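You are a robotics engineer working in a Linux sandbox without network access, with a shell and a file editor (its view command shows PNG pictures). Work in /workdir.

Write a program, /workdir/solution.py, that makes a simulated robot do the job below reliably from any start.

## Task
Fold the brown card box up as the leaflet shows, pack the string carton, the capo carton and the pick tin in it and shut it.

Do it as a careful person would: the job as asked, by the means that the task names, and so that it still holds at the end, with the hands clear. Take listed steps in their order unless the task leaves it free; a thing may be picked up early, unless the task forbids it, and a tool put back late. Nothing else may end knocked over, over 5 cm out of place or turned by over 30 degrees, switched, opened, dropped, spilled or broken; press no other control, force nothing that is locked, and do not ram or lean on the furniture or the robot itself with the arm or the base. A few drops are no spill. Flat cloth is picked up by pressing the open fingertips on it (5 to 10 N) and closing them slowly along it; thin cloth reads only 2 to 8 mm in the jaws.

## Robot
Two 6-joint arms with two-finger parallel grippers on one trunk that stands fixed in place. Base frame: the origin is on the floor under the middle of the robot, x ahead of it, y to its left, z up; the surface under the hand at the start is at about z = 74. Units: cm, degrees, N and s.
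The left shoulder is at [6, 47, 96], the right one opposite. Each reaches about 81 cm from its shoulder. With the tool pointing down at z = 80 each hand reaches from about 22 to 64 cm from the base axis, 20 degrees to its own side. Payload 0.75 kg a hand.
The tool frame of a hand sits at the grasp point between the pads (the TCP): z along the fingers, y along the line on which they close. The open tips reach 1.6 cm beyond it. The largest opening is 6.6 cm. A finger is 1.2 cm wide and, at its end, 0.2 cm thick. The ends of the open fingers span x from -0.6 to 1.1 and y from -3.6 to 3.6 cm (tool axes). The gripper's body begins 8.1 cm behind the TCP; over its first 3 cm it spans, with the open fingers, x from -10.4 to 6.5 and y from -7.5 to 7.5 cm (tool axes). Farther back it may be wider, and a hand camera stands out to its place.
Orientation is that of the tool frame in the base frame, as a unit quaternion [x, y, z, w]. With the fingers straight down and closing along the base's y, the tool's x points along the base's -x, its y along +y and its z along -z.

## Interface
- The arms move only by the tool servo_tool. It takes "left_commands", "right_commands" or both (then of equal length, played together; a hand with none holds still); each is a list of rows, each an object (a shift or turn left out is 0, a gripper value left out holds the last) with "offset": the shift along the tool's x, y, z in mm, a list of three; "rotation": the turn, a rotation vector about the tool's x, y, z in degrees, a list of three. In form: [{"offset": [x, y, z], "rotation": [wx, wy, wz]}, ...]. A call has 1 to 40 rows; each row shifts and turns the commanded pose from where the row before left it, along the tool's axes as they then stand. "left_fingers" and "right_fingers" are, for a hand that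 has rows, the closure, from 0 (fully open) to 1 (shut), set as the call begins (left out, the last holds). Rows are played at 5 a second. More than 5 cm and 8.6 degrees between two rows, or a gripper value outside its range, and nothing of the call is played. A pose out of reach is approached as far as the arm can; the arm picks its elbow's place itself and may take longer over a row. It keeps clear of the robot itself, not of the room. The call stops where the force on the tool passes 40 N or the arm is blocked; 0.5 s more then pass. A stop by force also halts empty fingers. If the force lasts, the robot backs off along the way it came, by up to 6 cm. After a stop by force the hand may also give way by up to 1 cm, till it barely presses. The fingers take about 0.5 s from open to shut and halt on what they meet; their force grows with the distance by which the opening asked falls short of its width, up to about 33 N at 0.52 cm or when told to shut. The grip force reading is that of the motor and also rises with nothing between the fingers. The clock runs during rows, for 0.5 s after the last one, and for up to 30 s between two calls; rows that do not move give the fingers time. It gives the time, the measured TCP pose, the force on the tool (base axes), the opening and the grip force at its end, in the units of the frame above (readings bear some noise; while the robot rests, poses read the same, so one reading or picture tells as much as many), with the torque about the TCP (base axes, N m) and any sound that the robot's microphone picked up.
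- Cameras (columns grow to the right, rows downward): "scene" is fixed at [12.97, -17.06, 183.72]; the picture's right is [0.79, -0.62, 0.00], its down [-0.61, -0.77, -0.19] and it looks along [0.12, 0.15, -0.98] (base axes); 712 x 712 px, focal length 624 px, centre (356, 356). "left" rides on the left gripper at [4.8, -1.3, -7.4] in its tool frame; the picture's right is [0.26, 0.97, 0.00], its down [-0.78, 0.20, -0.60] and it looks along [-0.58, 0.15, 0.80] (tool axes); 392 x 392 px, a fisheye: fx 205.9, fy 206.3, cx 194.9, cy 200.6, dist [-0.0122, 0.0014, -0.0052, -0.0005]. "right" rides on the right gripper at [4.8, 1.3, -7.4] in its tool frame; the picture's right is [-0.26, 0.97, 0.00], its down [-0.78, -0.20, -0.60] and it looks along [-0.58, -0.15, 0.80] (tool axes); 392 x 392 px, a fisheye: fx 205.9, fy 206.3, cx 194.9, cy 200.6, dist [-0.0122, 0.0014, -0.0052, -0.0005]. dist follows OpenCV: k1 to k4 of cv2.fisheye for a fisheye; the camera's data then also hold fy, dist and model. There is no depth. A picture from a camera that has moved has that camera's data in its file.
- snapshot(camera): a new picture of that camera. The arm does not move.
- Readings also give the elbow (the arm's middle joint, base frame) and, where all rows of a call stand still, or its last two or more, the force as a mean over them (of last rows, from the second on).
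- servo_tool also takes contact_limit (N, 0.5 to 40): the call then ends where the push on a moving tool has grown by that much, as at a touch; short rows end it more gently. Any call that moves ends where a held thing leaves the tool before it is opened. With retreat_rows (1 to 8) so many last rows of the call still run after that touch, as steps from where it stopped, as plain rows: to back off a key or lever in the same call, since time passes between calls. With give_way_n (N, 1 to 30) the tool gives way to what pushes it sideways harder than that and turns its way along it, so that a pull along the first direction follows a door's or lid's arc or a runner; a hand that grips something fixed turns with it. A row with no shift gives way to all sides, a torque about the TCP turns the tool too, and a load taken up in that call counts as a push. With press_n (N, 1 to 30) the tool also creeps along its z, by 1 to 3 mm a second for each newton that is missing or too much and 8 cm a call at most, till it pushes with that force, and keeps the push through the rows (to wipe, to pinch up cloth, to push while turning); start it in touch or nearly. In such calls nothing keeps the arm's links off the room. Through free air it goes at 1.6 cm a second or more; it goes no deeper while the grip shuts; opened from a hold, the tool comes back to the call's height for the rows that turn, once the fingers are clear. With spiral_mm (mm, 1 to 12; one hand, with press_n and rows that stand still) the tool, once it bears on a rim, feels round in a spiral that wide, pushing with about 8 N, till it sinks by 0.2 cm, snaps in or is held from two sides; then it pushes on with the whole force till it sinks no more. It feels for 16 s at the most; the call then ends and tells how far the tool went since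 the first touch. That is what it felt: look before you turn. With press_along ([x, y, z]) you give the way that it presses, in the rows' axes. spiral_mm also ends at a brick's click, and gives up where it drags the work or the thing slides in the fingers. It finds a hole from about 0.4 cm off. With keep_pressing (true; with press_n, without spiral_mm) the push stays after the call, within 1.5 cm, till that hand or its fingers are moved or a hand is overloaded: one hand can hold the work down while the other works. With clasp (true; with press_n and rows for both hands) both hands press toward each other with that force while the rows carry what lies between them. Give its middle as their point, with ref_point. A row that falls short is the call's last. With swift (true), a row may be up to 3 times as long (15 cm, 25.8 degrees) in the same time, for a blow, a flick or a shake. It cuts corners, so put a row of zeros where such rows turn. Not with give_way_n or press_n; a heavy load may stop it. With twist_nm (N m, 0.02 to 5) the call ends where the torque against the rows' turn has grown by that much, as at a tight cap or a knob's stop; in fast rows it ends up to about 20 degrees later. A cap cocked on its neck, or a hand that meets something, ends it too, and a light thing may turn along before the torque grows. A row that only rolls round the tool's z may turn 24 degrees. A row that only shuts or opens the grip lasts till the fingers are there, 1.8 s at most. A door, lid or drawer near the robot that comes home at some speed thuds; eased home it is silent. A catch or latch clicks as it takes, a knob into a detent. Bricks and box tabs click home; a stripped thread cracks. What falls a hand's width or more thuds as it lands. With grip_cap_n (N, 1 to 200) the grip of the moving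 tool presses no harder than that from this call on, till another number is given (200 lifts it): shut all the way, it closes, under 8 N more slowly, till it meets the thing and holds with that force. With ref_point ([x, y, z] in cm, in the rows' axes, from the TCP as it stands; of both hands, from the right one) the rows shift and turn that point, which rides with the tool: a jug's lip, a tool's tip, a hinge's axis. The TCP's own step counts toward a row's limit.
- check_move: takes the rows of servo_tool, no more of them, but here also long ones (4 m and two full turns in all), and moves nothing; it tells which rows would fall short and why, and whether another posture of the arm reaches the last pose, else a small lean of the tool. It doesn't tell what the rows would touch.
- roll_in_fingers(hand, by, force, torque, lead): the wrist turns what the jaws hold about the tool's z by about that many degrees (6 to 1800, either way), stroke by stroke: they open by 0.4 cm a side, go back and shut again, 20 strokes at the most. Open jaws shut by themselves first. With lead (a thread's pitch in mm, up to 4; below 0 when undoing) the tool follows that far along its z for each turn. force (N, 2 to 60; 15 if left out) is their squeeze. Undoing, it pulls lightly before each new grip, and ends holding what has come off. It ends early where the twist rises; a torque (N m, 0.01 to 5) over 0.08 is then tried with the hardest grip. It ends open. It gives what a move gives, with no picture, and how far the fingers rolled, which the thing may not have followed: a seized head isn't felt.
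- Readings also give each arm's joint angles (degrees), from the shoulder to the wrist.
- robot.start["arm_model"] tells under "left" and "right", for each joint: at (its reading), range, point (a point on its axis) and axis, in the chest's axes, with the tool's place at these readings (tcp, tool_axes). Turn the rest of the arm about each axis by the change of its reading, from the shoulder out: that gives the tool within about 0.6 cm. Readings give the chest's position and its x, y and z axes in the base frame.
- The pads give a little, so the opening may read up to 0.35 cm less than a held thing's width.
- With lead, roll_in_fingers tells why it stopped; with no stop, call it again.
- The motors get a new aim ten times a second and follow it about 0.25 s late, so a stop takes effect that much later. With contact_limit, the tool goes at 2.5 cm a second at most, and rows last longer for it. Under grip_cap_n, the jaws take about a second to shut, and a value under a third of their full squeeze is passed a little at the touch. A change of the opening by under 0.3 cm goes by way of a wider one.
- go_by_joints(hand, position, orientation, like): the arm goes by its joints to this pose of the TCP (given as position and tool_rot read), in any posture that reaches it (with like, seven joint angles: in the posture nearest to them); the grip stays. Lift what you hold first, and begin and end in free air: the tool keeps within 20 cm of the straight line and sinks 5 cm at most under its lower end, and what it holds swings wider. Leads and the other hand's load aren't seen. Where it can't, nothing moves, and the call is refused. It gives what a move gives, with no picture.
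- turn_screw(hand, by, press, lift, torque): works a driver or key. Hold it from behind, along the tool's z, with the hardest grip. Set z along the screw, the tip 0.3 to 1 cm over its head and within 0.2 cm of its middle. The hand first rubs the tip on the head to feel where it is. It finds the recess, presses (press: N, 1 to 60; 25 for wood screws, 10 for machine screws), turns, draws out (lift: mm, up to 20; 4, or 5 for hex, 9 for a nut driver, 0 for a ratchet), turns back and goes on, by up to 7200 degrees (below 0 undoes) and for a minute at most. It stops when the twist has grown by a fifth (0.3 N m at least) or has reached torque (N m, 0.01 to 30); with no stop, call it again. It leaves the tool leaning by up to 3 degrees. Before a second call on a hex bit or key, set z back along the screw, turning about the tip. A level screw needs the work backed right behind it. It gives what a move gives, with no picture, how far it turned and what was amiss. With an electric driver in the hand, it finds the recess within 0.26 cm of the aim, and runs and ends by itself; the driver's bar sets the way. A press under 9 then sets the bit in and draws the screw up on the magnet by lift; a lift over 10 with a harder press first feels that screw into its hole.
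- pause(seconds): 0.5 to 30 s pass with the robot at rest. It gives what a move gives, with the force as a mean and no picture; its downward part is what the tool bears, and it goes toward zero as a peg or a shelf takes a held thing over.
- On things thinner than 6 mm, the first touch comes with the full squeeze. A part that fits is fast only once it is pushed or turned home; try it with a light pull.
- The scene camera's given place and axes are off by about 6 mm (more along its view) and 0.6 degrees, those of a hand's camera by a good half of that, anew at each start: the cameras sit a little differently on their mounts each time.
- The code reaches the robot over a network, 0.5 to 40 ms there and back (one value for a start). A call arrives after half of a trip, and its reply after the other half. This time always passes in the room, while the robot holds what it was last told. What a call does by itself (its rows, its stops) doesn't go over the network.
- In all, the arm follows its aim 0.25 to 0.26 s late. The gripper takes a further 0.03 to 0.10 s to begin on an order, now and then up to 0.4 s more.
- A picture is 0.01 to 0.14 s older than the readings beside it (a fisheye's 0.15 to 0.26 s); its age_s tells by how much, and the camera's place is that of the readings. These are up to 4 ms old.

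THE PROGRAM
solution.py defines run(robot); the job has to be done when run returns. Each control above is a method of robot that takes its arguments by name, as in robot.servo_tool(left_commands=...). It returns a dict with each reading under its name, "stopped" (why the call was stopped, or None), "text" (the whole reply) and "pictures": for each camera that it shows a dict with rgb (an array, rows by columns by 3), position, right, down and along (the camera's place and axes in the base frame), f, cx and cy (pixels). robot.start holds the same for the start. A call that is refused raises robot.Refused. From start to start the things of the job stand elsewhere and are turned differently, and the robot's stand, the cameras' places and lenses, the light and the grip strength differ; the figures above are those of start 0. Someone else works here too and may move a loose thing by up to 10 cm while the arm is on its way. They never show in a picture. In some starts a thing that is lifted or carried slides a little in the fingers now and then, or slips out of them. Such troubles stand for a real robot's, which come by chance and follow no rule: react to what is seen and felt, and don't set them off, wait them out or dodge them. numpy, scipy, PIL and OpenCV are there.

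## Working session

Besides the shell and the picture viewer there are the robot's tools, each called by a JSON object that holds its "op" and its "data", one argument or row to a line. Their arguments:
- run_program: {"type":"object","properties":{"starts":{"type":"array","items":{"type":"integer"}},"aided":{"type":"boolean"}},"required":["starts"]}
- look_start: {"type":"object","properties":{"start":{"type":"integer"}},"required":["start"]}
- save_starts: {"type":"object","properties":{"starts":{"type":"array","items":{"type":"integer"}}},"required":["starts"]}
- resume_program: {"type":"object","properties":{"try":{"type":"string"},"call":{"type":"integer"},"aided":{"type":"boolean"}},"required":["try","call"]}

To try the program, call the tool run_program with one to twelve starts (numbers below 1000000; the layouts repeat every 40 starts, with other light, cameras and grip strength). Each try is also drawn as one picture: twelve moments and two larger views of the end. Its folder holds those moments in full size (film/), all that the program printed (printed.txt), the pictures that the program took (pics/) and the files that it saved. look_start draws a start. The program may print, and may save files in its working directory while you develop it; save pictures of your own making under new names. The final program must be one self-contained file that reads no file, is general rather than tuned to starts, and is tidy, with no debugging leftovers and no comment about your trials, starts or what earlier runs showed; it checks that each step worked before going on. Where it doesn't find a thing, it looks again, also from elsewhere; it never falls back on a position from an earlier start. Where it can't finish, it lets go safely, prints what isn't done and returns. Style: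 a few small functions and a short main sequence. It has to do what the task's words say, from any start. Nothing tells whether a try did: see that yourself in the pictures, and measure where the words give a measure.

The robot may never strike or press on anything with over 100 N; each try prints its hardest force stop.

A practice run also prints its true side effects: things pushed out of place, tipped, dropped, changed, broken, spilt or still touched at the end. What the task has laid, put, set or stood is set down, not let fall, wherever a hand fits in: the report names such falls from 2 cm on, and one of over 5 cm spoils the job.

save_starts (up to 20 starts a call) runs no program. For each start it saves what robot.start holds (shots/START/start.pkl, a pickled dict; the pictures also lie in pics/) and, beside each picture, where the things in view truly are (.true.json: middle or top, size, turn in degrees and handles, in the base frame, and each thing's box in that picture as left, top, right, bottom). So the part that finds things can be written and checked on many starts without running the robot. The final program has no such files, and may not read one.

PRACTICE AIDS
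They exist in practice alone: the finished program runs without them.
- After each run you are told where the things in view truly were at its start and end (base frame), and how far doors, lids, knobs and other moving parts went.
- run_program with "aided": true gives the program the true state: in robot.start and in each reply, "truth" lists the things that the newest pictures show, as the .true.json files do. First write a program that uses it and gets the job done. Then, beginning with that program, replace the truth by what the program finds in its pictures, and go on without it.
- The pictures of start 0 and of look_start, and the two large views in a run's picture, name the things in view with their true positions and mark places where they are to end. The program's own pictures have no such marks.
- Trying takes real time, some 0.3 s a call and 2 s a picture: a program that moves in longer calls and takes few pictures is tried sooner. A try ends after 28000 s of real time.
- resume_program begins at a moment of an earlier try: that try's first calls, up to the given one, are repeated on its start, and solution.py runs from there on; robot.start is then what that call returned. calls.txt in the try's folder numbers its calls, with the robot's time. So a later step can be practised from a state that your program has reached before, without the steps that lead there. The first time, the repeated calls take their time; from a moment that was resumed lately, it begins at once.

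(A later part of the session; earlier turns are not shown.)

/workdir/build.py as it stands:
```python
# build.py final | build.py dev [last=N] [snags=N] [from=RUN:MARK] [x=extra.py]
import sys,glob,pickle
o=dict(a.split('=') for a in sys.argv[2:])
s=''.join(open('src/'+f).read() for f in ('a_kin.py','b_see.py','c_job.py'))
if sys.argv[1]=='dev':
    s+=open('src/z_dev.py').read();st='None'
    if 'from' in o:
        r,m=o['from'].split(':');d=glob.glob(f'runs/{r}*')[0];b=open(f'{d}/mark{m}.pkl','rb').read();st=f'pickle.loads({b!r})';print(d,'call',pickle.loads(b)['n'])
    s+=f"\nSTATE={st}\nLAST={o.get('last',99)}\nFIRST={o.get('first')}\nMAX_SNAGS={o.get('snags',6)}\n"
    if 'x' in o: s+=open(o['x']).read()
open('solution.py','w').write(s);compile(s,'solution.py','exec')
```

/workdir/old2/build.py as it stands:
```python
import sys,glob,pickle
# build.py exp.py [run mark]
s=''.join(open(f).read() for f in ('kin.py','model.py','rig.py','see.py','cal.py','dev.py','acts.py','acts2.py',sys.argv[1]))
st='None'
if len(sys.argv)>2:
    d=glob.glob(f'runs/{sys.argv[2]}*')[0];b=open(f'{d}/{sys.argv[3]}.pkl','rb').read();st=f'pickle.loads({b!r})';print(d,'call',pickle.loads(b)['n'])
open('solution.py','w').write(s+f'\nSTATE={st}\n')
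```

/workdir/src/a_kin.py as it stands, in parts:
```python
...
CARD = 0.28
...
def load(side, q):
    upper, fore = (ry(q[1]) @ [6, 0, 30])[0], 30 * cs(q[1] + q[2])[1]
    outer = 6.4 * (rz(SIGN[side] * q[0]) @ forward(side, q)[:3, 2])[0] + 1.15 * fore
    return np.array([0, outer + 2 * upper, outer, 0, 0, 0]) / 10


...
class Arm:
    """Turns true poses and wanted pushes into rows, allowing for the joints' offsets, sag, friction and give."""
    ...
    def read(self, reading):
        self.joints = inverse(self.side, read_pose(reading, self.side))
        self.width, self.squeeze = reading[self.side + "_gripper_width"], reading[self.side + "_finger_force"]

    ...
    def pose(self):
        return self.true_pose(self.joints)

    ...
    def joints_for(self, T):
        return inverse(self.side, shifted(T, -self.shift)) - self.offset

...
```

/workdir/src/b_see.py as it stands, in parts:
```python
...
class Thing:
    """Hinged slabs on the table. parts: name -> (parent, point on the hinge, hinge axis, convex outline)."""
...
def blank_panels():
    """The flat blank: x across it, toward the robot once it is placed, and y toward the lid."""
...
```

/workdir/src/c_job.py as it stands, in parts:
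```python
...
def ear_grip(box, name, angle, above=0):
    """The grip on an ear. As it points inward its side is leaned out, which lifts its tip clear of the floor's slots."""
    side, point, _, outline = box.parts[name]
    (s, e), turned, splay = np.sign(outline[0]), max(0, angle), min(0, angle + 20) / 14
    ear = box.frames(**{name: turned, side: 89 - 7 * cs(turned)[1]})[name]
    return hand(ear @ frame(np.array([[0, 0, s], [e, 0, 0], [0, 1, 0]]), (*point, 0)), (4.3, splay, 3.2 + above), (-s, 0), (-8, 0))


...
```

{"op": "run_program", "data": {
  "starts": [182,188,173,162,185,177],
  "aided": true
}}

```text
start 182: the program ran to its end; ended at 678 s after 340 calls; force stops 0; side effects: none; picture: runs/098_start182/film.png
truly, at the start (base frame, cm): brown card box middle [36.0, -4.5, 74.1], turned 143.0 degrees; string carton middle [40.4, -41.7, 74.8], turned -69.0 degrees; brown card box inside top [35.9, -4.6, 74.3], turned 143.0 degrees; capo carton middle [54.6, -21.8, 74.8], turned 167.0 degrees; pick tin middle [36.2, 32.9, 74.8], turned -113.0 degrees; brown card box left back ear middle [39.1, -20.9, 74.1], turned to 0.0 degrees (shut 90.0, open 0.0); brown card box left side middle [45.8, -11.9, 74.1], turned to 0.0 degrees (shut 90.0, open 0.0); brown card box left lid wing middle [31.5, -29.2, 74.1], turned to 0.0 degrees (shut 90.0, open 0.0); brown card box right front ear middle [33.0, 11.9, 74.1], turned to -0.0 degrees (shut 90.0, open 0.0); brown card box front wall middle [42.8, 4.6, 74.1], turned to -0.0 degrees (shut 90.0, open 0.0); brown card box wall top middle [44.6, 7.0, 74.1], turned to -0.0 degrees (shut 90.0, open 0.0); brown card box back wall middle [29.2, -13.5, 74.1], turned to -0.0 degrees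 (shut 90.0, open 0.0); brown card box right side middle [26.2, 2.9, 74.1], turned to 0.0 degrees (shut 90.0, open 0.0); brown card box inner wall middle [46.4, 9.3, 74.1], turned to -0.0 degrees (shut 90.0, open 0.0); brown card box lid middle [22.7, -22.1, 74.1], turned to -0.0 degrees (shut 90.0, open 0.0); brown card box left front ear middle [52.6, -2.9, 74.1], turned to -0.0 degrees (shut 90.0, open 0.0)
truly, at the end (base frame, cm): brown card box middle [39.9, 1.6, 74.2], turned 174.0 degrees; string carton middle [40.4, -41.7, 74.8], turned -69.0 degrees; brown card box inside top [39.8, 1.5, 74.3], turned 174.0 degrees; capo carton middle [55.2, -41.5, 74.8], turned -91.0 degrees; pick tin middle [36.2, 32.9, 74.8], turned -113.0 degrees; brown card box lid flap middle [36.3, -30.6, 74.2], turned to 0.4 degrees (shut 90.0, open 0.0); brown card box lid middle [37.4, -20.4, 74.1], turned to 0.0 degrees (shut 90.0, open 0.0); brown card box right lid wing middle [26.2, -19.5, 74.2], turned to 0.2 degrees (shut 90.0, open 0.0); brown card box wall top middle [40.8, 9.9, 79.5], turned to 80.2 degrees (shut 90.0, open 0.0); brown card box right front ear middle [34.1, 10.7, 76.9], turned to 89.6 degrees (shut 90.0, open 0.0); brown card box front wall middle [40.8, 10.3, 76.8], turned to 89.5 degrees (shut 90.0, open 0.0); brown card box inner wall middle [40.7, 9.5, 77.0], turned to 99.0 degrees (shut 90.0, open 0.0); brown card box left lid wing middle [48.6, -22.0, 74.2], turned to 0.3 degrees (shut 90.0, open 0.0); brown card box right back ear middle [32.2, -6.0, 76.9], turned to 88.7 degrees (shut 90.0, open 0.0); brown card box back wall middle [38.6, -9.6, 74.2], turned to -0.1 degrees (shut 90.0, open 0.0); brown card box right side middle [30.2, 2.7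, 76.8], turned to 88.8 degrees (shut 90.0, open 0.0)
truly, parts that move: brown card box left back ear turns from 90 (shut) to 0 (open) degrees: 0 at the start, -26.1 to 155.8 on the way, 90.3 at the end; brown card box left side turns from 90 (shut) to 0 (open) degrees: 0 at the start, 0 to 145.8 on the way, 88.8 at the end; brown card box left lid wing turns from 90 (shut) to 0 (open) degrees: 0 at the start, 0 to 0.4 on the way, 0.3 at the end; brown card box right front ear turns from 90 (shut) to 0 (open) degrees: -0 at the start, -65.8 to 151.9 on the way, 89.6 at the end; brown card box front wall turns from 90 (shut) to 0 (open) degrees: -0 at the start, -1.6 to 91 on the way, 89.5 at the end; brown card box wall top turns from 90 (shut) to 0 (open) degrees: -0 at the start, -0.3 to 81.8 on the way, 80.2 at the end; brown card box back wall turns from 90 (shut) to 0 (open) degrees: -0 at the start, -1.5 to 0.2 on the way, -0.1 at the end; brown card box right side turns from 90 (shut) to 0 (open) degrees: 0 at the start, 0 to 156.8 on the way, 88.8 at the end

start 188: the program ran to its end; ended at 757 s after 394 calls; force stops 0; side effects: none; picture: runs/098_start188/film.png
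truly, at the start (base frame, cm): brown card box middle [37.8, 8.9, 74.1], turned 143.0 degrees; string carton middle [46.0, -31.4, 74.8], turned -127.0 degrees; brown card box inside top [37.7, 8.8, 74.3], turned 143.0 degrees; capo carton middle [50.9, -19.6, 74.8], turned -134.0 degrees; pick tin middle [39.6, 38.3, 74.8], turned 106.0 degrees; brown card box left lid wing middle [33.4, -15.8, 74.1], turned to 0.0 degrees (shut 90.0, open 0.0); brown card box left back ear middle [40.9, -7.5, 74.1], turned to 0.0 degrees (shut 90.0, open 0.0); brown card box lid middle [24.6, -8.8, 74.1], turned to 0.0 degrees (shut 90.0, open 0.0); brown card box right side middle [27.9, 16.3, 74.1], turned to 0.0 degrees (shut 90.0, open 0.0); brown card box back wall middle [31.0, -0.2, 74.1], turned to -0.0 degrees (shut 90.0, open 0.0); brown card box right front ear middle [34.7, 25.3, 74.1], turned to -0.0 degrees (shut 90.0, open 0.0); brown card box front wall middle [44.6, 18.0, 74.1], turned to -0.0 degrees (shut 90.0, open 0.0); brown card box lid flap middle [18.4, -17.1, 74.1], turned to 0.0 degrees (shut 90.0, open 0.0); brown card box right back ear middle [21.2, 7.2, 74.1], turned to 0.0 degrees (shut 90.0, open 0.0); brown card box wall top middle [46.3, 20.4, 74.1], turned to -0.0 degrees (shut 90.0, open 0.0); brown card box inner wall middle [48.1, 22.7, 74.1], turned to -0.0 degrees (shut 90.0, open 0.0)
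truly, at the end (base frame, cm): brown card box middle [39.7, 1.8, 74.2], turned 175.0 degrees; string carton middle [47.7, -40.9, 74.8], turned -90.0 degrees; brown card box inside top [39.6, 1.7, 74.3], turned 175.0 degrees; capo carton middle [37.6, -40.9, 74.8], turned 180.0 degrees; pick tin middle [39.6, 38.3, 74.8], turned 106.0 degrees; brown card box lid flap middle [36.9, -30.5, 74.2], turned to 0.4 degrees (shut 90.0, open 0.0); brown card box right lid wing middle [26.5, -19.6, 74.2], turned to 0.1 degrees (shut 90.0, open 0.0); brown card box lid middle [37.8, -20.2, 74.1], turned to 0.0 degrees (shut 90.0, open 0.0); brown card box wall top middle [40.4, 10.2, 79.5], turned to 79.9 degrees (shut 90.0, open 0.0); brown card box right front ear middle [33.6, 10.7, 76.9], turned to 89.6 degrees (shut 90.0, open 0.0); brown card box front wall middle [40.4, 10.5, 76.8], turned to 89.5 degrees (shut 90.0, open 0.0); brown card box inner wall middle [40.3, 9.8, 77.0], turned to 99.2 degrees (shut 90.0, open 0.0); brown card box right back ear middle [32.2, -5.9, 76.9], turned to 89.4 degrees (shut 90.0, open 0.0); brown card box left lid wing middle [48.9, -21.5, 74.2], turned to 0.3 degrees (shut 90.0, open 0.0); brown card box back wall middle [38.7, -9.4, 74.2], turned to -0.0 degrees (shut 90.0, open 0.0); brown card box right side middle [30.0, 2.7, 76.8], turned to 88.8 degrees (shut 90.0, open 0.0)
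truly, parts that move: brown card box left lid wing turns from 90 (shut) to 0 (open) degrees: 0 at the start, 0 to 0.5 on the way, 0.3 at the end; brown card box left back ear turns from 90 (shut) to 0 (open) degrees: 0 at the start, -29.2 to 154.1 on the way, 90.1 at the end; brown card box lid turns from 90 (shut) to 0 (open) degrees: 0 at the start, -0.2 to 0.2 on the way, 0 at the end; brown card box right side turns from 90 (shut) to 0 (open) degrees: 0 at the start, 0 to 151.1 on the way, 88.8 at the end; brown card box back wall turns from 90 (shut) to 0 (open) degrees: -0 at the start, -1.7 to 0.2 on the way, -0 at the end; brown card box right front ear turns from 90 (shut) to 0 (open) degrees: -0 at the start, -45.6 to 152.2 on the way, 89.6 at the end; brown card box front wall turns from 90 (shut) to 0 (open) degrees: -0 at the start, -0.7 to 90.7 on the way, 89.5 at the end; brown card box lid flap turns from 90 (shut) to 0 (open) degrees: 0 at the start, 0 to 0.6 on the way, 0.4 at the end

start 173: the program ran to its end; ended at 641 s after 330 calls; force stops 0; side effects: none; picture: runs/098_start173/film.png
truly, at the start (base frame, cm): brown card box middle [33.8, 1.0, 74.1], turned 178.0 degrees; string carton middle [34.3, -49.1, 74.8], turned 157.0 degrees; brown card box inside top [33.8, 0.8, 74.3], turned 178.0 degrees; capo carton middle [60.5, -40.9, 74.8], turned -138.0 degrees; pick tin middle [40.4, 28.0, 74.8], turned 102.0 degrees; brown card box front wall middle [34.3, 12.3, 74.1], turned to -0.0 degrees (shut 90.0, open 0.0); brown card box left side middle [46.1, 0.5, 74.1], turned to 0.0 degrees (shut 90.0, open 0.0); brown card box wall top middle [34.4, 15.3, 74.1], turned to -0.0 degrees (shut 90.0, open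 0.0); brown card box back wall middle [33.3, -10.3, 74.1], turned to -0.0 degrees (shut 90.0, open 0.0); brown card box right side middle [21.5, 1.5, 74.1], turned to 0.0 degrees (shut 90.0, open 0.0); brown card box left front ear middle [46.6, 11.7, 74.1], turned to -0.0 degrees (shut 90.0, open 0.0); brown card box inner wall middle [34.6, 18.2, 74.1], turned to -0.0 degrees (shut 90.0, open 0.0); brown card box right front ear middle [22.0, 12.8, 74.1], turned to -0.0 degrees (shut 90.0, open 0.0); brown card box left back ear middle [45.6, -10.8, 74.1], turned to 0.0 degrees (shut 90.0, open 0.0); leaflet middle [61.1, -4.8, 87.3], turned -93.0 degrees; brown card box right back ear middle [21.0, -9.7, 74.1], turned to 0.0 degrees (shut 90.0, open 0.0)
truly, at the end (base frame, cm): brown card box middle [39.0, 2.5, 74.2], turned 175.0 degrees; string carton middle [34.3, -49.1, 74.8], turned 157.0 degrees; brown card box inside top [39.0, 2.3, 74.3], turned 175.0 degrees; capo carton middle [60.5, -40.9, 74.8], turned -138.0 degrees; pick tin middle [37.3, 32.8, 74.8], turned 102.0 degrees; brown card box lid flap middle [36.0, -29.8, 74.2], turned to 0.2 degrees (shut 90.0, open 0.0); brown card box wall top middle [39.8, 10.8, 79.5], turned to 80.1 degrees (shut 90.0, open 0.0); brown card box lid middle [37.0, -19.5, 74.1], turned to 0.1 degrees (shut 90.0, open 0.0); brown card box right front ear middle [33.1, 11.4, 76.9], turned to 89.6 degrees (shut 90.0, open 0.0); brown card box right lid wing middle [25.7, -18.8, 74.2], turned to 0.2 degrees (shut 90.0, open 0.0); brown card box front wall middle [39.8, 11.1, 76.8], turned to 89.5 degrees (shut 90.0, open 0.0); brown card box inner wall middle [39.8, 10.4, 77.0], turned to 99.0 degrees (shut 90.0, open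 0.0); brown card box left lid wing middle [48.2, -20.9, 74.2], turned to 0.2 degrees (shut 90.0, open 0.0); brown card box right back ear middle [31.5, -5.2, 76.9], turned to 88.5 degrees (shut 90.0, open 0.0); brown card box back wall middle [38.0, -8.8, 74.2], turned to -0.2 degrees (shut 90.0, open 0.0); brown card box right side middle [29.4, 3.4, 76.8], turned to 88.8 degrees (shut 90.0, open 0.0)
truly, parts that move: brown card box front wall turns from 90 (shut) to 0 (open) degrees: -0 at the start, -0.9 to 91.1 on the way, 89.5 at the end; brown card box left side turns from 90 (shut) to 0 (open) degrees: 0 at the start, 0 to 146.9 on the way, 88.8 at the end; brown card box wall top turns from 90 (shut) to 0 (open) degrees: -0 at the start, -0.3 to 81.6 on the way, 80.1 at the end; brown card box back wall turns from 90 (shut) to 0 (open) degrees: -0 at the start, -1.8 to 0.2 on the way, -0.2 at the end; brown card box right side turns from 90 (shut) to 0 (open) degrees: 0 at the start, 0 to 150.1 on the way, 88.8 at the end; brown card box left front ear turns from 90 (shut) to 0 (open) degrees: -0 at the start, -27.9 to 152.1 on the way, 89.6 at the end; brown card box inner wall turns from 90 (shut) to 0 (open) degrees: -0 at the start, -0.1 to 126.1 on the way, 99 at the end; brown card box right front ear turns from 90 (shut) to 0 (open) degrees: -0 at the start, -41.5 to 151.2 on the way, 89.6 at the end

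start 162: the program ran to its end; ended at 631 s after 313 calls; force stops 0; side effects: none; picture: runs/098_start162/film.png
truly, at the start (base frame, cm): brown card box middle [43.7, -1.6, 74.1], turned -170.0 degrees; string carton middle [66.7, -38.9, 74.8], turned 163.0 degrees; brown card box inside top [43.8, -1.7, 74.3], turned -170.0 degrees; capo carton middle [38.4, -46.3, 74.8], turned -89.0 degrees; pick tin middle [47.9, 29.0, 74.8], turned 5.0 degrees; brown card box right lid wing middle [36.7, -25.7, 74.1], turned to 0.0 degrees (shut 90.0, open 0.0); brown card box lid middle [47.7, -23.3, 74.1], turned to 0.0 degrees (shut 90.0, open 0.0); brown card box lid flap middle [49.6, -33.5, 74.1], turned to 0.0 degrees (shut 90.0, open 0.0); brown card box right back ear middle [33.6, -14.9, 74.1], turned to 0.0 degrees (shut 90.0, open 0.0); brown card box back wall middle [45.8, -12.7, 74.1], turned to -0.0 degrees (shut 90.0, open 0.0); brown card box right front ear middle [29.6, 7.3, 74.1], turned to -0.0 degrees (shut 90.0, open 0.0); brown card box right side middle [31.6, -3.8, 74.1], turned to 0.0 degrees (shut 90.0, open 0.0); brown card box left lid wing middle [58.8, -21.7, 74.1], turned to 0.0 degrees (shut 90.0, open 0.0); brown card box front wall middle [41.7, 9.6, 74.1], turned to -0.0 degrees (shut 90.0, open 0.0); brown card box wall top middle [41.2, 12.5, 74.1], turned to -0.0 degrees (shut 90.0, open 0.0); brown card box inner wall middle [40.6, 15.4, 74.1], turned to -0.0 degrees (shut 90.0, open 0.0)
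truly, at the end (base frame, cm): brown card box middle [38.8, 2.7, 74.2], turned 174.0 degrees; string carton middle [66.7, -38.9, 74.8], turned 163.0 degrees; brown card box inside top [38.8, 2.5, 74.3], turned 174.0 degrees; capo carton middle [38.4, -46.3, 74.8], turned -89.0 degrees; pick tin middle [37.0, 33.0, 74.8], turned -115.0 degrees; brown card box lid flap middle [35.5, -29.6, 74.2], turned to 0.1 degrees (shut 90.0, open 0.0); brown card box lid middle [36.5, -19.3, 74.1], turned to 0.1 degrees (shut 90.0, open 0.0); brown card box wall top middle [39.7, 11.0, 79.5], turned to 80.2 degrees (shut 90.0, open 0.0); brown card box right lid wing middle [25.3, -18.5, 74.2], turned to 0.2 degrees (shut 90.0, open 0.0); brown card box right front ear middle [32.9, 11.7, 76.9], turned to 89.6 degrees (shut 90.0, open 0.0); brown card box front wall middle [39.7, 11.3, 76.8], turned to 89.5 degrees (shut 90.0, open 0.0); brown card box inner wall middle [39.6, 10.6, 77.0], turned to 98.9 degrees (shut 90.0, open 0.0); brown card box left lid wing middle [47.7, -20.8, 74.2], turned to 0.3 degrees (shut 90.0, open 0.0); brown card box right back ear middle [31.2, -4.9, 76.9], turned to 89.2 degrees (shut 90.0, open 0.0); brown card box back wall middle [37.7, -8.6, 74.2], turned to -0.1 degrees (shut 90.0, open 0.0); brown card box right side middle [29.2, 3.7, 76.8], turned to 88.8 degrees (shut 90.0, open 0.0)
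truly, parts that move: brown card box right lid wing turns from 90 (shut) to 0 (open) degrees: 0 at the start, 0 to 0.3 on the way, 0.2 at the end; brown card box lid turns from 90 (shut) to 0 (open) degrees: 0 at the start, -0.9 to 0.7 on the way, 0.1 at the end; brown card box lid flap turns from 90 (shut) to 0 (open) degrees: 0 at the start, 0 to 0.2 on the way, 0.1 at the end; brown card box right back ear turns from 90 (shut) to 0 (open) degrees: 0 at the start, -54 to 155 on the way, 89.2 at the end; brown card box back wall turns from 90 (shut) to 0 (open) degrees: -0 at the start, -1.8 to 0.3 on the way, -0.1 at the end; brown card box right front ear turns from 90 (shut) to 0 (open) degrees: -0 at the start, -54 to 151.5 on the way, 89.6 at the end; brown card box right side turns from 90 (shut) to 0 (open) degrees: 0 at the start, 0 to 153.4 on the way, 88.8 at the end; brown card box left lid wing turns from 90 (shut) to 0 (open) degrees: 0 at the start, 0 to 0.4 on the way, 0.3 at the end

start 185: the program ran to its end; ended at 633 s after 326 calls; force stops 0; side effects: none; picture: runs/098_start185/film.png
truly, at the start (base frame, cm): brown card box middle [33.7, 2.7, 74.1], turned -3.0 degrees; string carton middle [33.0, -28.5, 74.8], turned -39.0 degrees; brown card box inside top [33.7, 2.8, 74.3], turned -3.0 degrees; capo carton middle [52.5, -23.6, 74.8], turned -113.0 degrees; pick tin middle [29.6, 43.8, 74.8], turned 123.0 degrees; brown card box wall top middle [32.9, -11.6, 74.1], turned to -0.0 degrees (shut 90.0, open 0.0); brown card box front wall middle [33.0, -8.6, 74.1], turned to -0.0 degrees (shut 90.0, open 0.0); brown card box left back ear middle [22.1, 14.6, 74.1], turned to 0.0 degrees (shut 90.0, open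 0.0); brown card box left side middle [21.4, 3.4, 74.1], turned to 0.0 degrees (shut 90.0, open 0.0); brown card box left front ear middle [20.8, -7.9, 74.1], turned to -0.0 degrees (shut 90.0, open 0.0); brown card box inner wall middle [32.7, -14.6, 74.1], turned to -0.0 degrees (shut 90.0, open 0.0); brown card box back wall middle [34.4, 14.0, 74.1], turned to -0.0 degrees (shut 90.0, open 0.0); brown card box left lid wing middle [23.8, 25.8, 74.1], turned to 0.0 degrees (shut 90.0, open 0.0); brown card box lid middle [35.0, 24.8, 74.1], turned to 0.0 degrees (shut 90.0, open 0.0); brown card box right front ear middle [45.3, -9.3, 74.1], turned to -0.0 degrees (shut 90.0, open 0.0); brown card box right back ear middle [46.6, 13.2, 74.1], turned to 0.0 degrees (shut 90.0, open 0.0)
truly, at the end (base frame, cm): brown card box middle [38.9, -1.5, 74.2], turned 6.0 degrees; string carton middle [32.8, -32.6, 74.8], turned 0.0 degrees; brown card box inside top [38.8, -1.4, 74.3], turned 6.0 degrees; capo carton middle [55.2, -43.2, 74.8], turned -90.0 degrees; pick tin middle [29.6, 43.8, 74.8], turned 123.0 degrees; brown card box lid flap middle [35.4, 30.7, 74.2], turned to 0.2 degrees (shut 90.0, open 0.0); brown card box left lid wing middle [25.2, 19.6, 74.2], turned to 0.3 degrees (shut 90.0, open 0.0); brown card box lid middle [36.5, 20.5, 74.1], turned to 0.1 degrees (shut 90.0, open 0.0); brown card box wall top middle [39.8, -9.8, 79.5], turned to 80.0 degrees (shut 90.0, open 0.0); brown card box left front ear middle [33.0, -10.6, 76.9], turned to 89.6 degrees (shut 90.0, open 0.0); brown card box front wall middle [39.8, -10.2, 76.8], turned to 89.5 degrees (shut 90.0, open 0.0); brown card box inner wall middle [39.7, -9.5, 77.0], turned to 99.1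 degrees (shut 90.0, open 0.0); brown card box left back ear middle [31.2, 6.0, 76.9], turned to 90.4 degrees (shut 90.0, open 0.0); brown card box right lid wing middle [47.6, 22.0, 74.2], turned to 0.2 degrees (shut 90.0, open 0.0); brown card box back wall middle [37.6, 9.7, 74.2], turned to -0.1 degrees (shut 90.0, open 0.0); brown card box left side middle [29.2, -2.6, 76.8], turned to 88.8 degrees (shut 90.0, open 0.0)
truly, parts that move: brown card box wall top turns from 90 (shut) to 0 (open) degrees: -0 at the start, -0.3 to 81.6 on the way, 80 at the end; brown card box front wall turns from 90 (shut) to 0 (open) degrees: -0 at the start, -0.4 to 91.2 on the way, 89.5 at the end; brown card box left back ear turns from 90 (shut) to 0 (open) degrees: 0 at the start, -56.5 to 155.9 on the way, 90.4 at the end; brown card box left side turns from 90 (shut) to 0 (open) degrees: 0 at the start, 0 to 154.2 on the way, 88.8 at the end; brown card box left front ear turns from 90 (shut) to 0 (open) degrees: -0 at the start, -56.5 to 152 on the way, 89.6 at the end; brown card box inner wall turns from 90 (shut) to 0 (open) degrees: -0 at the start, -0 to 126.6 on the way, 99.1 at the end; brown card box back wall turns from 90 (shut) to 0 (open) degrees: -0 at the start, -1.6 to 0.3 on the way, -0.1 at the end; brown card box left lid wing turns from 90 (shut) to 0 (open) degrees: 0 at the start, 0 to 0.3 on the way, 0.3 at the end

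start 177: the program ran to its end; ended at 777 s after 390 calls; force stops 0; side effects: none; picture: runs/098_start177/film.png
truly, at the start (base frame, cm): brown card box middle [32.7, -3.0, 74.1], turned 166.0 degrees; string carton middle [30.4, -46.6, 74.8], turned -138.0 degrees; brown card box inside top [32.7, -3.2, 74.3], turned 166.0 degrees; capo carton middle [49.8, -31.0, 74.8], turned -31.0 degrees; pick tin middle [29.3, 28.6, 74.8], turned -76.0 degrees; brown card box left lid wing middle [38.3, -27.5, 74.1], turned to 0.0 degrees (shut 90.0, open 0.0); brown card box front wall middle [35.5, 8.0, 74.1], turned to -0.0 degrees (shut 90.0, open 0.0); brown card box wall top middle [36.2, 10.9, 74.1], turned to -0.0 degrees (shut 90.0, open 0.0); brown card box left back ear middle [42.0, -16.9, 74.1], turned to 0.0 degrees (shut 90.0, open 0.0); brown card box inner wall middle [36.9, 13.7, 74.1], turned to -0.0 degrees (shut 90.0, open 0.0); brown card box left side middle [44.7, -6.0, 74.1], turned to 0.0 degrees (shut 90.0, open 0.0); brown card box left front ear middle [47.4, 4.9, 74.1], turned to -0.0 degrees (shut 90.0, open 0.0); brown card box right side middle [20.8, -0.1, 74.1], turned to 0.0 degrees (shut 90.0, open 0.0); brown card box right front ear middle [23.5, 10.9, 74.1], turned to -0.0 degrees (shut 90.0, open 0.0); brown card box lid middle [27.4, -24.5, 74.1], turned to 0.0 degrees (shut 90.0, open 0.0); brown card box back wall middle [30.0, -14.0, 74.1], turned to -0.0 degrees (shut 90.0, open 0.0)
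truly, at the end (base frame, cm): brown card box middle [38.0, 3.0, 74.2], turned 175.0 degrees; string carton middle [30.4, -46.6, 74.8], turned -138.0 degrees; brown card box inside top [38.0, 2.8, 74.3], turned 175.0 degrees; capo carton middle [50.2, -40.7, 74.8], turned 90.0 degrees; pick tin middle [29.3, 28.6, 74.8], turned -76.0 degrees; brown card box lid flap middle [35.3, -29.4, 74.2], turned to 0.2 degrees (shut 90.0, open 0.0); brown card box wall top middle [38.7, 11.3, 79.5], turned to 78.8 degrees (shut 90.0, open 0.0); brown card box right front ear middle [32.0, 11.8, 76.9], turned to 89.6 degrees (shut 90.0, open 0.0); brown card box right lid wing middle [24.9, -18.5, 74.2], turned to 0.2 degrees (shut 90.0, open 0.0); brown card box lid middle [36.1, -19.1, 74.1], turned to 0.0 degrees (shut 90.0, open 0.0); brown card box front wall middle [38.8, 11.6, 76.8], turned to 89.6 degrees (shut 90.0, open 0.0); brown card box inner wall middle [38.7, 10.9, 77.0], turned to 100.3 degrees (shut 90.0, open 0.0); brown card box left lid wing middle [47.3, -20.4, 74.2], turned to 0.2 degrees (shut 90.0, open 0.0); brown card box right back ear middle [30.6, -4.8, 76.9], turned to 89.7 degrees (shut 90.0, open 0.0); brown card box back wall middle [37.1, -8.3, 74.2], turned to -0.0 degrees (shut 90.0, open 0.0); brown card box right side middle [28.4, 3.8, 76.8], turned to 88.8 degrees (shut 90.0, open 0.0)
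truly, parts that move: brown card box left lid wing turns from 90 (shut) to 0 (open) degrees: 0 at the start, 0 to 0.3 on the way, 0.2 at the end; brown card box front wall turns from 90 (shut) to 0 (open) degrees: -0 at the start, -0.7 to 91.3 on the way, 89.6 at the end; brown card box wall top turns from 90 (shut) to 0 (open) degrees: -0 at the start, -0.3 to 80.2 on the way, 78.8 at the end; brown card box left back ear turns from 90 (shut) to 0 (open) degrees: 0 at the start, -29.3 to 154.5 on the way, 89.8 at the end; brown card box inner wall turns from 90 (shut) to 0 (open) degrees: -0 at the start, -0.1 to 126.2 on the way, 100.3 at the end; brown card box left side turns from 90 (shut) to 0 (open) degrees: 0 at the start, 0 to 147.3 on the way, 88.8 at the end; brown card box left front ear turns from 90 (shut) to 0 (open) degrees: -0 at the start, -29.3 to 152.6 on the way, 89.6 at the end; brown card box right side turns from 90 (shut) to 0 (open) degrees: 0 at the start, 0 to 153.9 on the way, 88.8 at the end
```

```bash
cd /workdir && cp old2/solution_093.py solution.py; for d in runs/098_*; do echo "== $d"; grep "SNAG\|  !\|DONE [345]" $d/brief.txt | grep -v "heard" | cut -c1-170; grep -o "leaf\[[^]]*\]" $d/log.txt | tail -1; done; cat > t_ear4.py <<'E'
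import pickle,sys,glob,re
exec(''.join(open('src/'+f).read() for f in ('a_kin.py','b_see.py','c_job.py')))
for d0 in sorted(glob.glob('runs/098*')):
  o=[]
  for m,k,n in ((4,0,'far front ear'),(5,1,'far back ear')):
    st=pickle.load(open(f'{d0}/mark{m}.pkl','rb'));arms=[]
    for d in st['arms']:
        a=Arm.__new__(Arm);a.__dict__.update(d);arms.append(a)
    if st['lead']!='left': arms=arms[::-1]
    box=Thing(blank_panels(),CARD,brown);box.pose=st['pose'];box.angles=st['angles']
    o+=[box.pose[:2,3].round(1),round(min(arms[k].joints_for(ear_grip(box,n,a))[2] for a in range(0,157,13)))]
  print(d0,*o)
E
python3 t_ear4.py
```

```text
== runs/098_start162
DONE 3 fold_up near side call 161 t302 real317
DONE 4 fold_ears front call 203 t398 real430
DONE 5 fold_ears back call 244 t488 real539
== runs/098_start173
DONE 3 fold_up near side call 173 t311 real309
DONE 4 fold_ears front call 218 t409 real424
DONE 5 fold_ears back call 261 t501 real522
leaf[61.6 -4.8 87.3]
== runs/098_start177
DONE 3 fold_up near side call 234 t444 real467
DONE 4 fold_ears front call 278 t543 real569
DONE 5 fold_ears back call 320 t635 real688
leaf[64.4  4.6 87.3]
== runs/098_start182
DONE 3 fold_up near side call 183 t344 real354
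DONE 4 fold_ears front call 225 t440 real471
DONE 5 fold_ears back call 270 t533 real568
leaf[71.7  5.5 87.3]
== runs/098_start185
DONE 3 fold_up near side call 175 t314 real325
DONE 4 fold_ears front call 217 t409 real438
DONE 5 fold_ears back call 260 t500 real544
leaf[72.1  4.7 87.3]
== runs/098_start188
  SNAG 88 Snag("the box isn't seen") ['fold_up:1200', 'shift_box:847', 'slide_box:834']
  ! 130 stopped in row 5 (left hand): the held thing left the tool; the commanded pose is now the measured one
DONE 3 fold_up near side call 233 t428 real448
DONE 4 fold_ears front call 278 t526 real553
DONE 5 fold_ears back call 322 t618 real676
leaf[76.5  7.6 87.3]
runs/098_start162 [38.1  3.8] 45 [38.7  1.8] 35
runs/098_start173 [38.3  3.8] 44 [38.7  2. ] 35
runs/098_start177 [38.3  3.9] 44 [38.6  1.8] 34
runs/098_start182 [38.1  3.9] 45 [38.8  1.9] 35
runs/098_start185 [38.3 -4. ] 46 [38.9 -1.9] 33
runs/098_start188 [38.2  4. ] 45 [38.8  1.3] 38
```

```bash
cd /workdir && python3 build.py final && cp solution.py old2/solution_099.py && cp -r src old2/src_099 && grep -c "truth\|pickle\|open(" solution.py; wc -l solution.py
```

```text
0
1566 solution.py
```

{"op": "run_program", "data": {
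  "starts": [190,191,192,193,194,195,196,197,198,199,222,228]
}}

```text
start 190: the program ran to its end; ended at 1203 s after 617 calls; force stops 0; side effects: none; picture: runs/099_start190/film.png
truly, at the start (base frame, cm): brown card box middle [31.6, 2.0, 74.1], turned 174.0 degrees; string carton middle [30.4, -41.1, 74.8], turned 41.0 degrees; brown card box inside top [31.6, 1.8, 74.3], turned 174.0 degrees; capo carton middle [46.0, -41.9, 74.8], turned 105.0 degrees; pick tin middle [25.0, 30.9, 74.8], turned -95.0 degrees; brown card box left side middle [43.8, 0.7, 74.1], turned to 0.0 degrees (shut 90.0, open 0.0); brown card box front wall middle [32.7, 13.3, 74.1], turned to -0.0 degrees (shut 90.0, open 0.0); brown card box back wall middle [30.4, -9.3, 74.1], turned to -0.0 degrees (shut 90.0, open 0.0); brown card box wall top middle [33.0, 16.2, 74.1], turned to -0.0 degrees (shut 90.0, open 0.0); brown card box left front ear middle [45.0, 11.9, 74.1], turned to -0.0 degrees (shut 90.0, open 0.0); brown card box left back ear middle [42.6, -10.5, 74.1], turned to 0.0 degrees (shut 90.0, open 0.0); brown card box right side middle [19.3, 3.3, 74.1], turned to 0.0 degrees (shut 90.0, open 0.0); brown card box inner wall middle [33.4, 19.1, 74.1], turned to -0.0 degrees (shut 90.0, open 0.0); brown card box right front ear middle [20.5, 14.4, 74.1], turned to -0.0 degrees (shut 90.0, open 0.0); brown card box right back ear middle [18.2, -7.9, 74.1], turned to 0.0 degrees (shut 90.0, open 0.0); brown card box lid flap middle [28.2, -30.3, 74.1], turned to 0.0 degrees (shut 90.0, open 0.0)
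truly, at the end (base frame, cm): brown card box inside top [37.1, 2.4, 74.3], turned -172.0 degrees; brown card box wall top middle [36.0, 10.9, 79.5], turned to 79.0 degrees (shut 90.0, open 0.0); brown card box front wall middle [35.9, 11.2, 76.8], turned to 89.6 degrees (shut 90.0, open 0.0); brown card box inner wall middle [36.0, 10.5, 77.0], turned to 100.0 degrees (shut 90.0, open 0.0); brown card box lid flap middle [36.1, 10.1, 77.1], turned to 87.1 degrees (shut 90.0, open 0.0); brown card box right back ear middle [31.5, -6.5, 76.8], turned to 89.7 degrees (shut 90.0, open 0.0); brown card box back wall middle [38.2, -6.1, 76.8], turned to 87.7 degrees (shut 90.0, open 0.0); brown card box lid middle [37.1, 1.9, 79.4], turned to 92.7 degrees (shut 90.0, open 0.0); brown card box right lid wing middle [28.0, 1.0, 77.3], turned to 90.5 degrees (shut 90.0, open 0.0); brown card box right side middle [27.5, 1.3, 76.8], turned to 89.6 degrees (shut 90.0, open 0.0); brown card box left side middle [46.6, 3.9, 76.8], turned to 89.5 degrees (shut 90.0, open 0.0); leaflet middle [64.6, -12.3, 87.3], turned -88.0 degrees
truly, parts that move: brown card box left side turns from 90 (shut) to 0 (open) degrees: 0 at the start, 0 to 147.1 on the way, 89.5 at the end; brown card box front wall turns from 90 (shut) to 0 (open) degrees: -0 at the start, -0.7 to 91.3 on the way, 89.6 at the end; brown card box back wall turns from 90 (shut) to 0 (open) degrees: -0 at the start, -2.3 to 90.5 on the way, 87.7 at the end; brown card box wall top turns from 90 (shut) to 0 (open) degrees: -0 at the start, -0.5 to 81.5 on the way, 79 at the end; brown card box left front ear turns from 90 (shut) to 0 (open) degrees: -0 at the start, -28.3 to 149.4 on the way, 89.6 at the end; brown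 card box left back ear turns from 90 (shut) to 0 (open) degrees: 0 at the start, -28.3 to 152.5 on the way, 89.5 at the end; brown card box right side turns from 90 (shut) to 0 (open) degrees: 0 at the start, 0 to 151.9 on the way, 89.6 at the end; brown card box inner wall turns from 90 (shut) to 0 (open) degrees: -0 at the start, -0.3 to 127 on the way, 100 at the end

start 191: the program ran to its end; ended at 1236 s after 634 calls; force stops 0; side effects: none; picture: runs/099_start191/film.png
truly, at the start (base frame, cm): brown card box middle [36.9, 18.9, 74.1], turned -161.0 degrees; string carton middle [37.1, -27.7, 74.8], turned 122.0 degrees; brown card box inside top [37.0, 18.8, 74.3], turned -161.0 degrees; capo carton middle [55.6, -34.3, 74.8], turned -76.0 degrees; pick tin middle [48.2, 48.0, 74.8], turned 33.0 degrees; brown card box right lid wing middle [33.8, -6.0, 74.1], turned to 0.0 degrees (shut 90.0, open 0.0); brown card box left front ear middle [44.8, 33.6, 74.1], turned to -0.0 degrees (shut 90.0, open 0.0); brown card box left side middle [48.6, 23.0, 74.1], turned to 0.0 degrees (shut 90.0, open 0.0); brown card box lid middle [44.3, -2.0, 74.1], turned to 0.0 degrees (shut 90.0, open 0.0); brown card box lid flap middle [47.7, -11.7, 74.1], turned to 0.0 degrees (shut 90.0, open 0.0); brown card box right back ear middle [29.1, 4.2, 74.1], turned to 0.0 degrees (shut 90.0, open 0.0); brown card box front wall middle [33.2, 29.6, 74.1], turned to -0.0 degrees (shut 90.0, open 0.0); brown card box wall top middle [32.2, 32.4, 74.1], turned to -0.0 degrees (shut 90.0, open 0.0); brown card box inner wall middle [31.2, 35.2, 74.1], turned to -0.0 degrees (shut 90.0, open 0.0); brown card box back wall middle [40.7, 8.2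, 74.1], turned to -0.0 degrees (shut 90.0, open 0.0); brown card box left back ear middle [52.3, 12.4, 74.1], turned to 0.0 degrees (shut 90.0, open 0.0)
truly, at the end (base frame, cm): brown card box middle [38.1, 1.7, 74.1], turned -174.0 degrees; brown card box inside top [38.1, 1.5, 74.3], turned -174.0 degrees; brown card box wall top middle [37.2, 10.0, 79.5], turned to 78.4 degrees (shut 90.0, open 0.0); brown card box front wall middle [37.2, 10.3, 76.8], turned to 89.6 degrees (shut 90.0, open 0.0); brown card box inner wall middle [37.3, 9.6, 77.0], turned to 100.7 degrees (shut 90.0, open 0.0); brown card box lid flap middle [37.3, 9.2, 77.1], turned to 87.1 degrees (shut 90.0, open 0.0); brown card box right back ear middle [32.3, -7.3, 76.8], turned to 89.5 degrees (shut 90.0, open 0.0); brown card box back wall middle [39.0, -7.0, 76.8], turned to 87.6 degrees (shut 90.0, open 0.0); brown card box lid middle [38.2, 1.0, 79.4], turned to 92.7 degrees (shut 90.0, open 0.0); brown card box right lid wing middle [29.0, 0.4, 77.3], turned to 90.2 degrees (shut 90.0, open 0.0); brown card box right side middle [28.5, 0.7, 76.8], turned to 89.5 degrees (shut 90.0, open 0.0); brown card box left side middle [47.7, 2.7, 76.8], turned to 89.5 degrees (shut 90.0, open 0.0)
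truly, parts that move: brown card box right lid wing turns from 90 (shut) to 0 (open) degrees: 0 at the start, 0 to 162.2 on the way, 90.2 at the end; brown card box left front ear turns from 90 (shut) to 0 (open) degrees: -0 at the start, -51.7 to 150.9 on the way, 89.6 at the end; brown card box left side turns from 90 (shut) to 0 (open) degrees: 0 at the start, 0 to 153.3 on the way, 89.5 at the end; brown card box lid turns from 90 (shut) to 0 (open) degrees: 0 at the start, -0.8 to 92.7 on the way, 92.7 at the end; brown card box lid flap turns from 90 (shut) to 0 (open) degrees: 0 at the start, 0 to 124.8 on the way, 87.1 at the end; brown card box right back ear turns from 90 (shut) to 0 (open) degrees: 0 at the start, -35.8 to 154.8 on the way, 89.5 at the end; brown card box front wall turns from 90 (shut) to 0 (open) degrees: -0 at the start, -0.2 to 90.8 on the way, 89.6 at the end; brown card box wall top turns from 90 (shut) to 0 (open) degrees: -0 at the start, -0.5 to 80.7 on the way, 78.4 at the end

start 192: the program ran to its end; ended at 1225 s after 636 calls; force stops 1, the hardest at 40 N; side effects: none; picture: runs/099_start192/film.png
truly, at the start (base frame, cm): brown card box middle [35.5, 6.3, 74.1], turned 168.0 degrees; string carton middle [36.6, -40.9, 74.8], turned -72.0 degrees; brown card box inside top [35.5, 6.1, 74.3], turned 168.0 degrees; capo carton middle [50.9, -27.3, 74.8], turned -43.0 degrees; pick tin middle [30.6, 34.7, 74.8], turned -61.0 degrees; brown card box left lid wing middle [42.0, -18.0, 74.1], turned to 0.0 degrees (shut 90.0, open 0.0); brown card box lid flap middle [28.9, -25.5, 74.1], turned to 0.0 degrees (shut 90.0, open 0.0); brown card box lid middle [31.0, -15.4, 74.1], turned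 to 0.0 degrees (shut 90.0, open 0.0); brown card box front wall middle [37.8, 17.4, 74.1], turned to -0.0 degrees (shut 90.0, open 0.0); brown card box left back ear middle [45.3, -7.2, 74.1], turned to 0.0 degrees (shut 90.0, open 0.0); brown card box right side middle [23.5, 8.8, 74.1], turned to 0.0 degrees (shut 90.0, open 0.0); brown card box wall top middle [38.4, 20.3, 74.1], turned to -0.0 degrees (shut 90.0, open 0.0); brown card box right front ear middle [25.8, 19.8, 74.1], turned to -0.0 degrees (shut 90.0, open 0.0); brown card box inner wall middle [39.0, 23.2, 74.1], turned to -0.0 degrees (shut 90.0, open 0.0); brown card box back wall middle [33.2, -4.8, 74.1], turned to -0.0 degrees (shut 90.0, open 0.0); brown card box left side middle [47.6, 3.8, 74.1], turned to 0.0 degrees (shut 90.0, open 0.0)
truly, at the end (base frame, cm): brown card box middle [38.5, 1.8, 74.1], turned -173.0 degrees; brown card box inside top [38.5, 1.6, 74.3], turned -173.0 degrees; brown card box wall top middle [37.5, 10.0, 79.5], turned to 81.0 degrees (shut 90.0, open 0.0); brown card box front wall middle [37.4, 10.4, 76.8], turned to 89.5 degrees (shut 90.0, open 0.0); brown card box inner wall middle [37.5, 9.7, 76.9], turned to 98.1 degrees (shut 90.0, open 0.0); brown card box right back ear middle [32.9, -7.3, 76.8], turned to 89.8 degrees (shut 90.0, open 0.0); brown card box lid flap middle [37.6, 9.2, 76.8], turned to 86.1 degrees (shut 90.0, open 0.0); brown card box back wall middle [39.6, -6.9, 76.8], turned to 87.7 degrees (shut 90.0, open 0.0); brown card box lid middle [38.6, 1.1, 79.2], turned to 93.7 degrees (shut 90.0, open 0.0); brown card box right lid wing middle [29.4, 0.2, 77.2], turned to 90.2 degrees (shut 90.0, open 0.0); brown card box right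 side middle [28.9, 0.6, 76.8], turned to 89.7 degrees (shut 90.0, open 0.0); brown card box left side middle [48.1, 3.0, 76.8], turned to 89.6 degrees (shut 90.0, open 0.0); leaflet middle [70.8, -12.5, 87.3], turned -93.0 degrees
truly, parts that move: brown card box left lid wing turns from 90 (shut) to 0 (open) degrees: 0 at the start, 0 to 161.4 on the way, 93.5 at the end; brown card box lid flap turns from 90 (shut) to 0 (open) degrees: 0 at the start, 0 to 122.1 on the way, 86.1 at the end; brown card box lid turns from 90 (shut) to 0 (open) degrees: 0 at the start, -0.9 to 94.3 on the way, 93.7 at the end; brown card box front wall turns from 90 (shut) to 0 (open) degrees: -0 at the start, -0.5 to 91.3 on the way, 89.5 at the end; brown card box left back ear turns from 90 (shut) to 0 (open) degrees: 0 at the start, -27.4 to 152.4 on the way, 89.5 at the end; brown card box right side turns from 90 (shut) to 0 (open) degrees: 0 at the start, 0 to 146.8 on the way, 89.7 at the end; brown card box wall top turns from 90 (shut) to 0 (open) degrees: -0 at the start, -1.1 to 83.5 on the way, 81 at the end; brown card box right front ear turns from 90 (shut) to 0 (open) degrees: -0 at the start, -27.9 to 152.8 on the way, 89.6 at the end

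start 193: the program ran to its end; ended at 1296 s after 679 calls; force stops 1, the hardest at 43 N; side effects: none; picture: runs/099_start193/film.png
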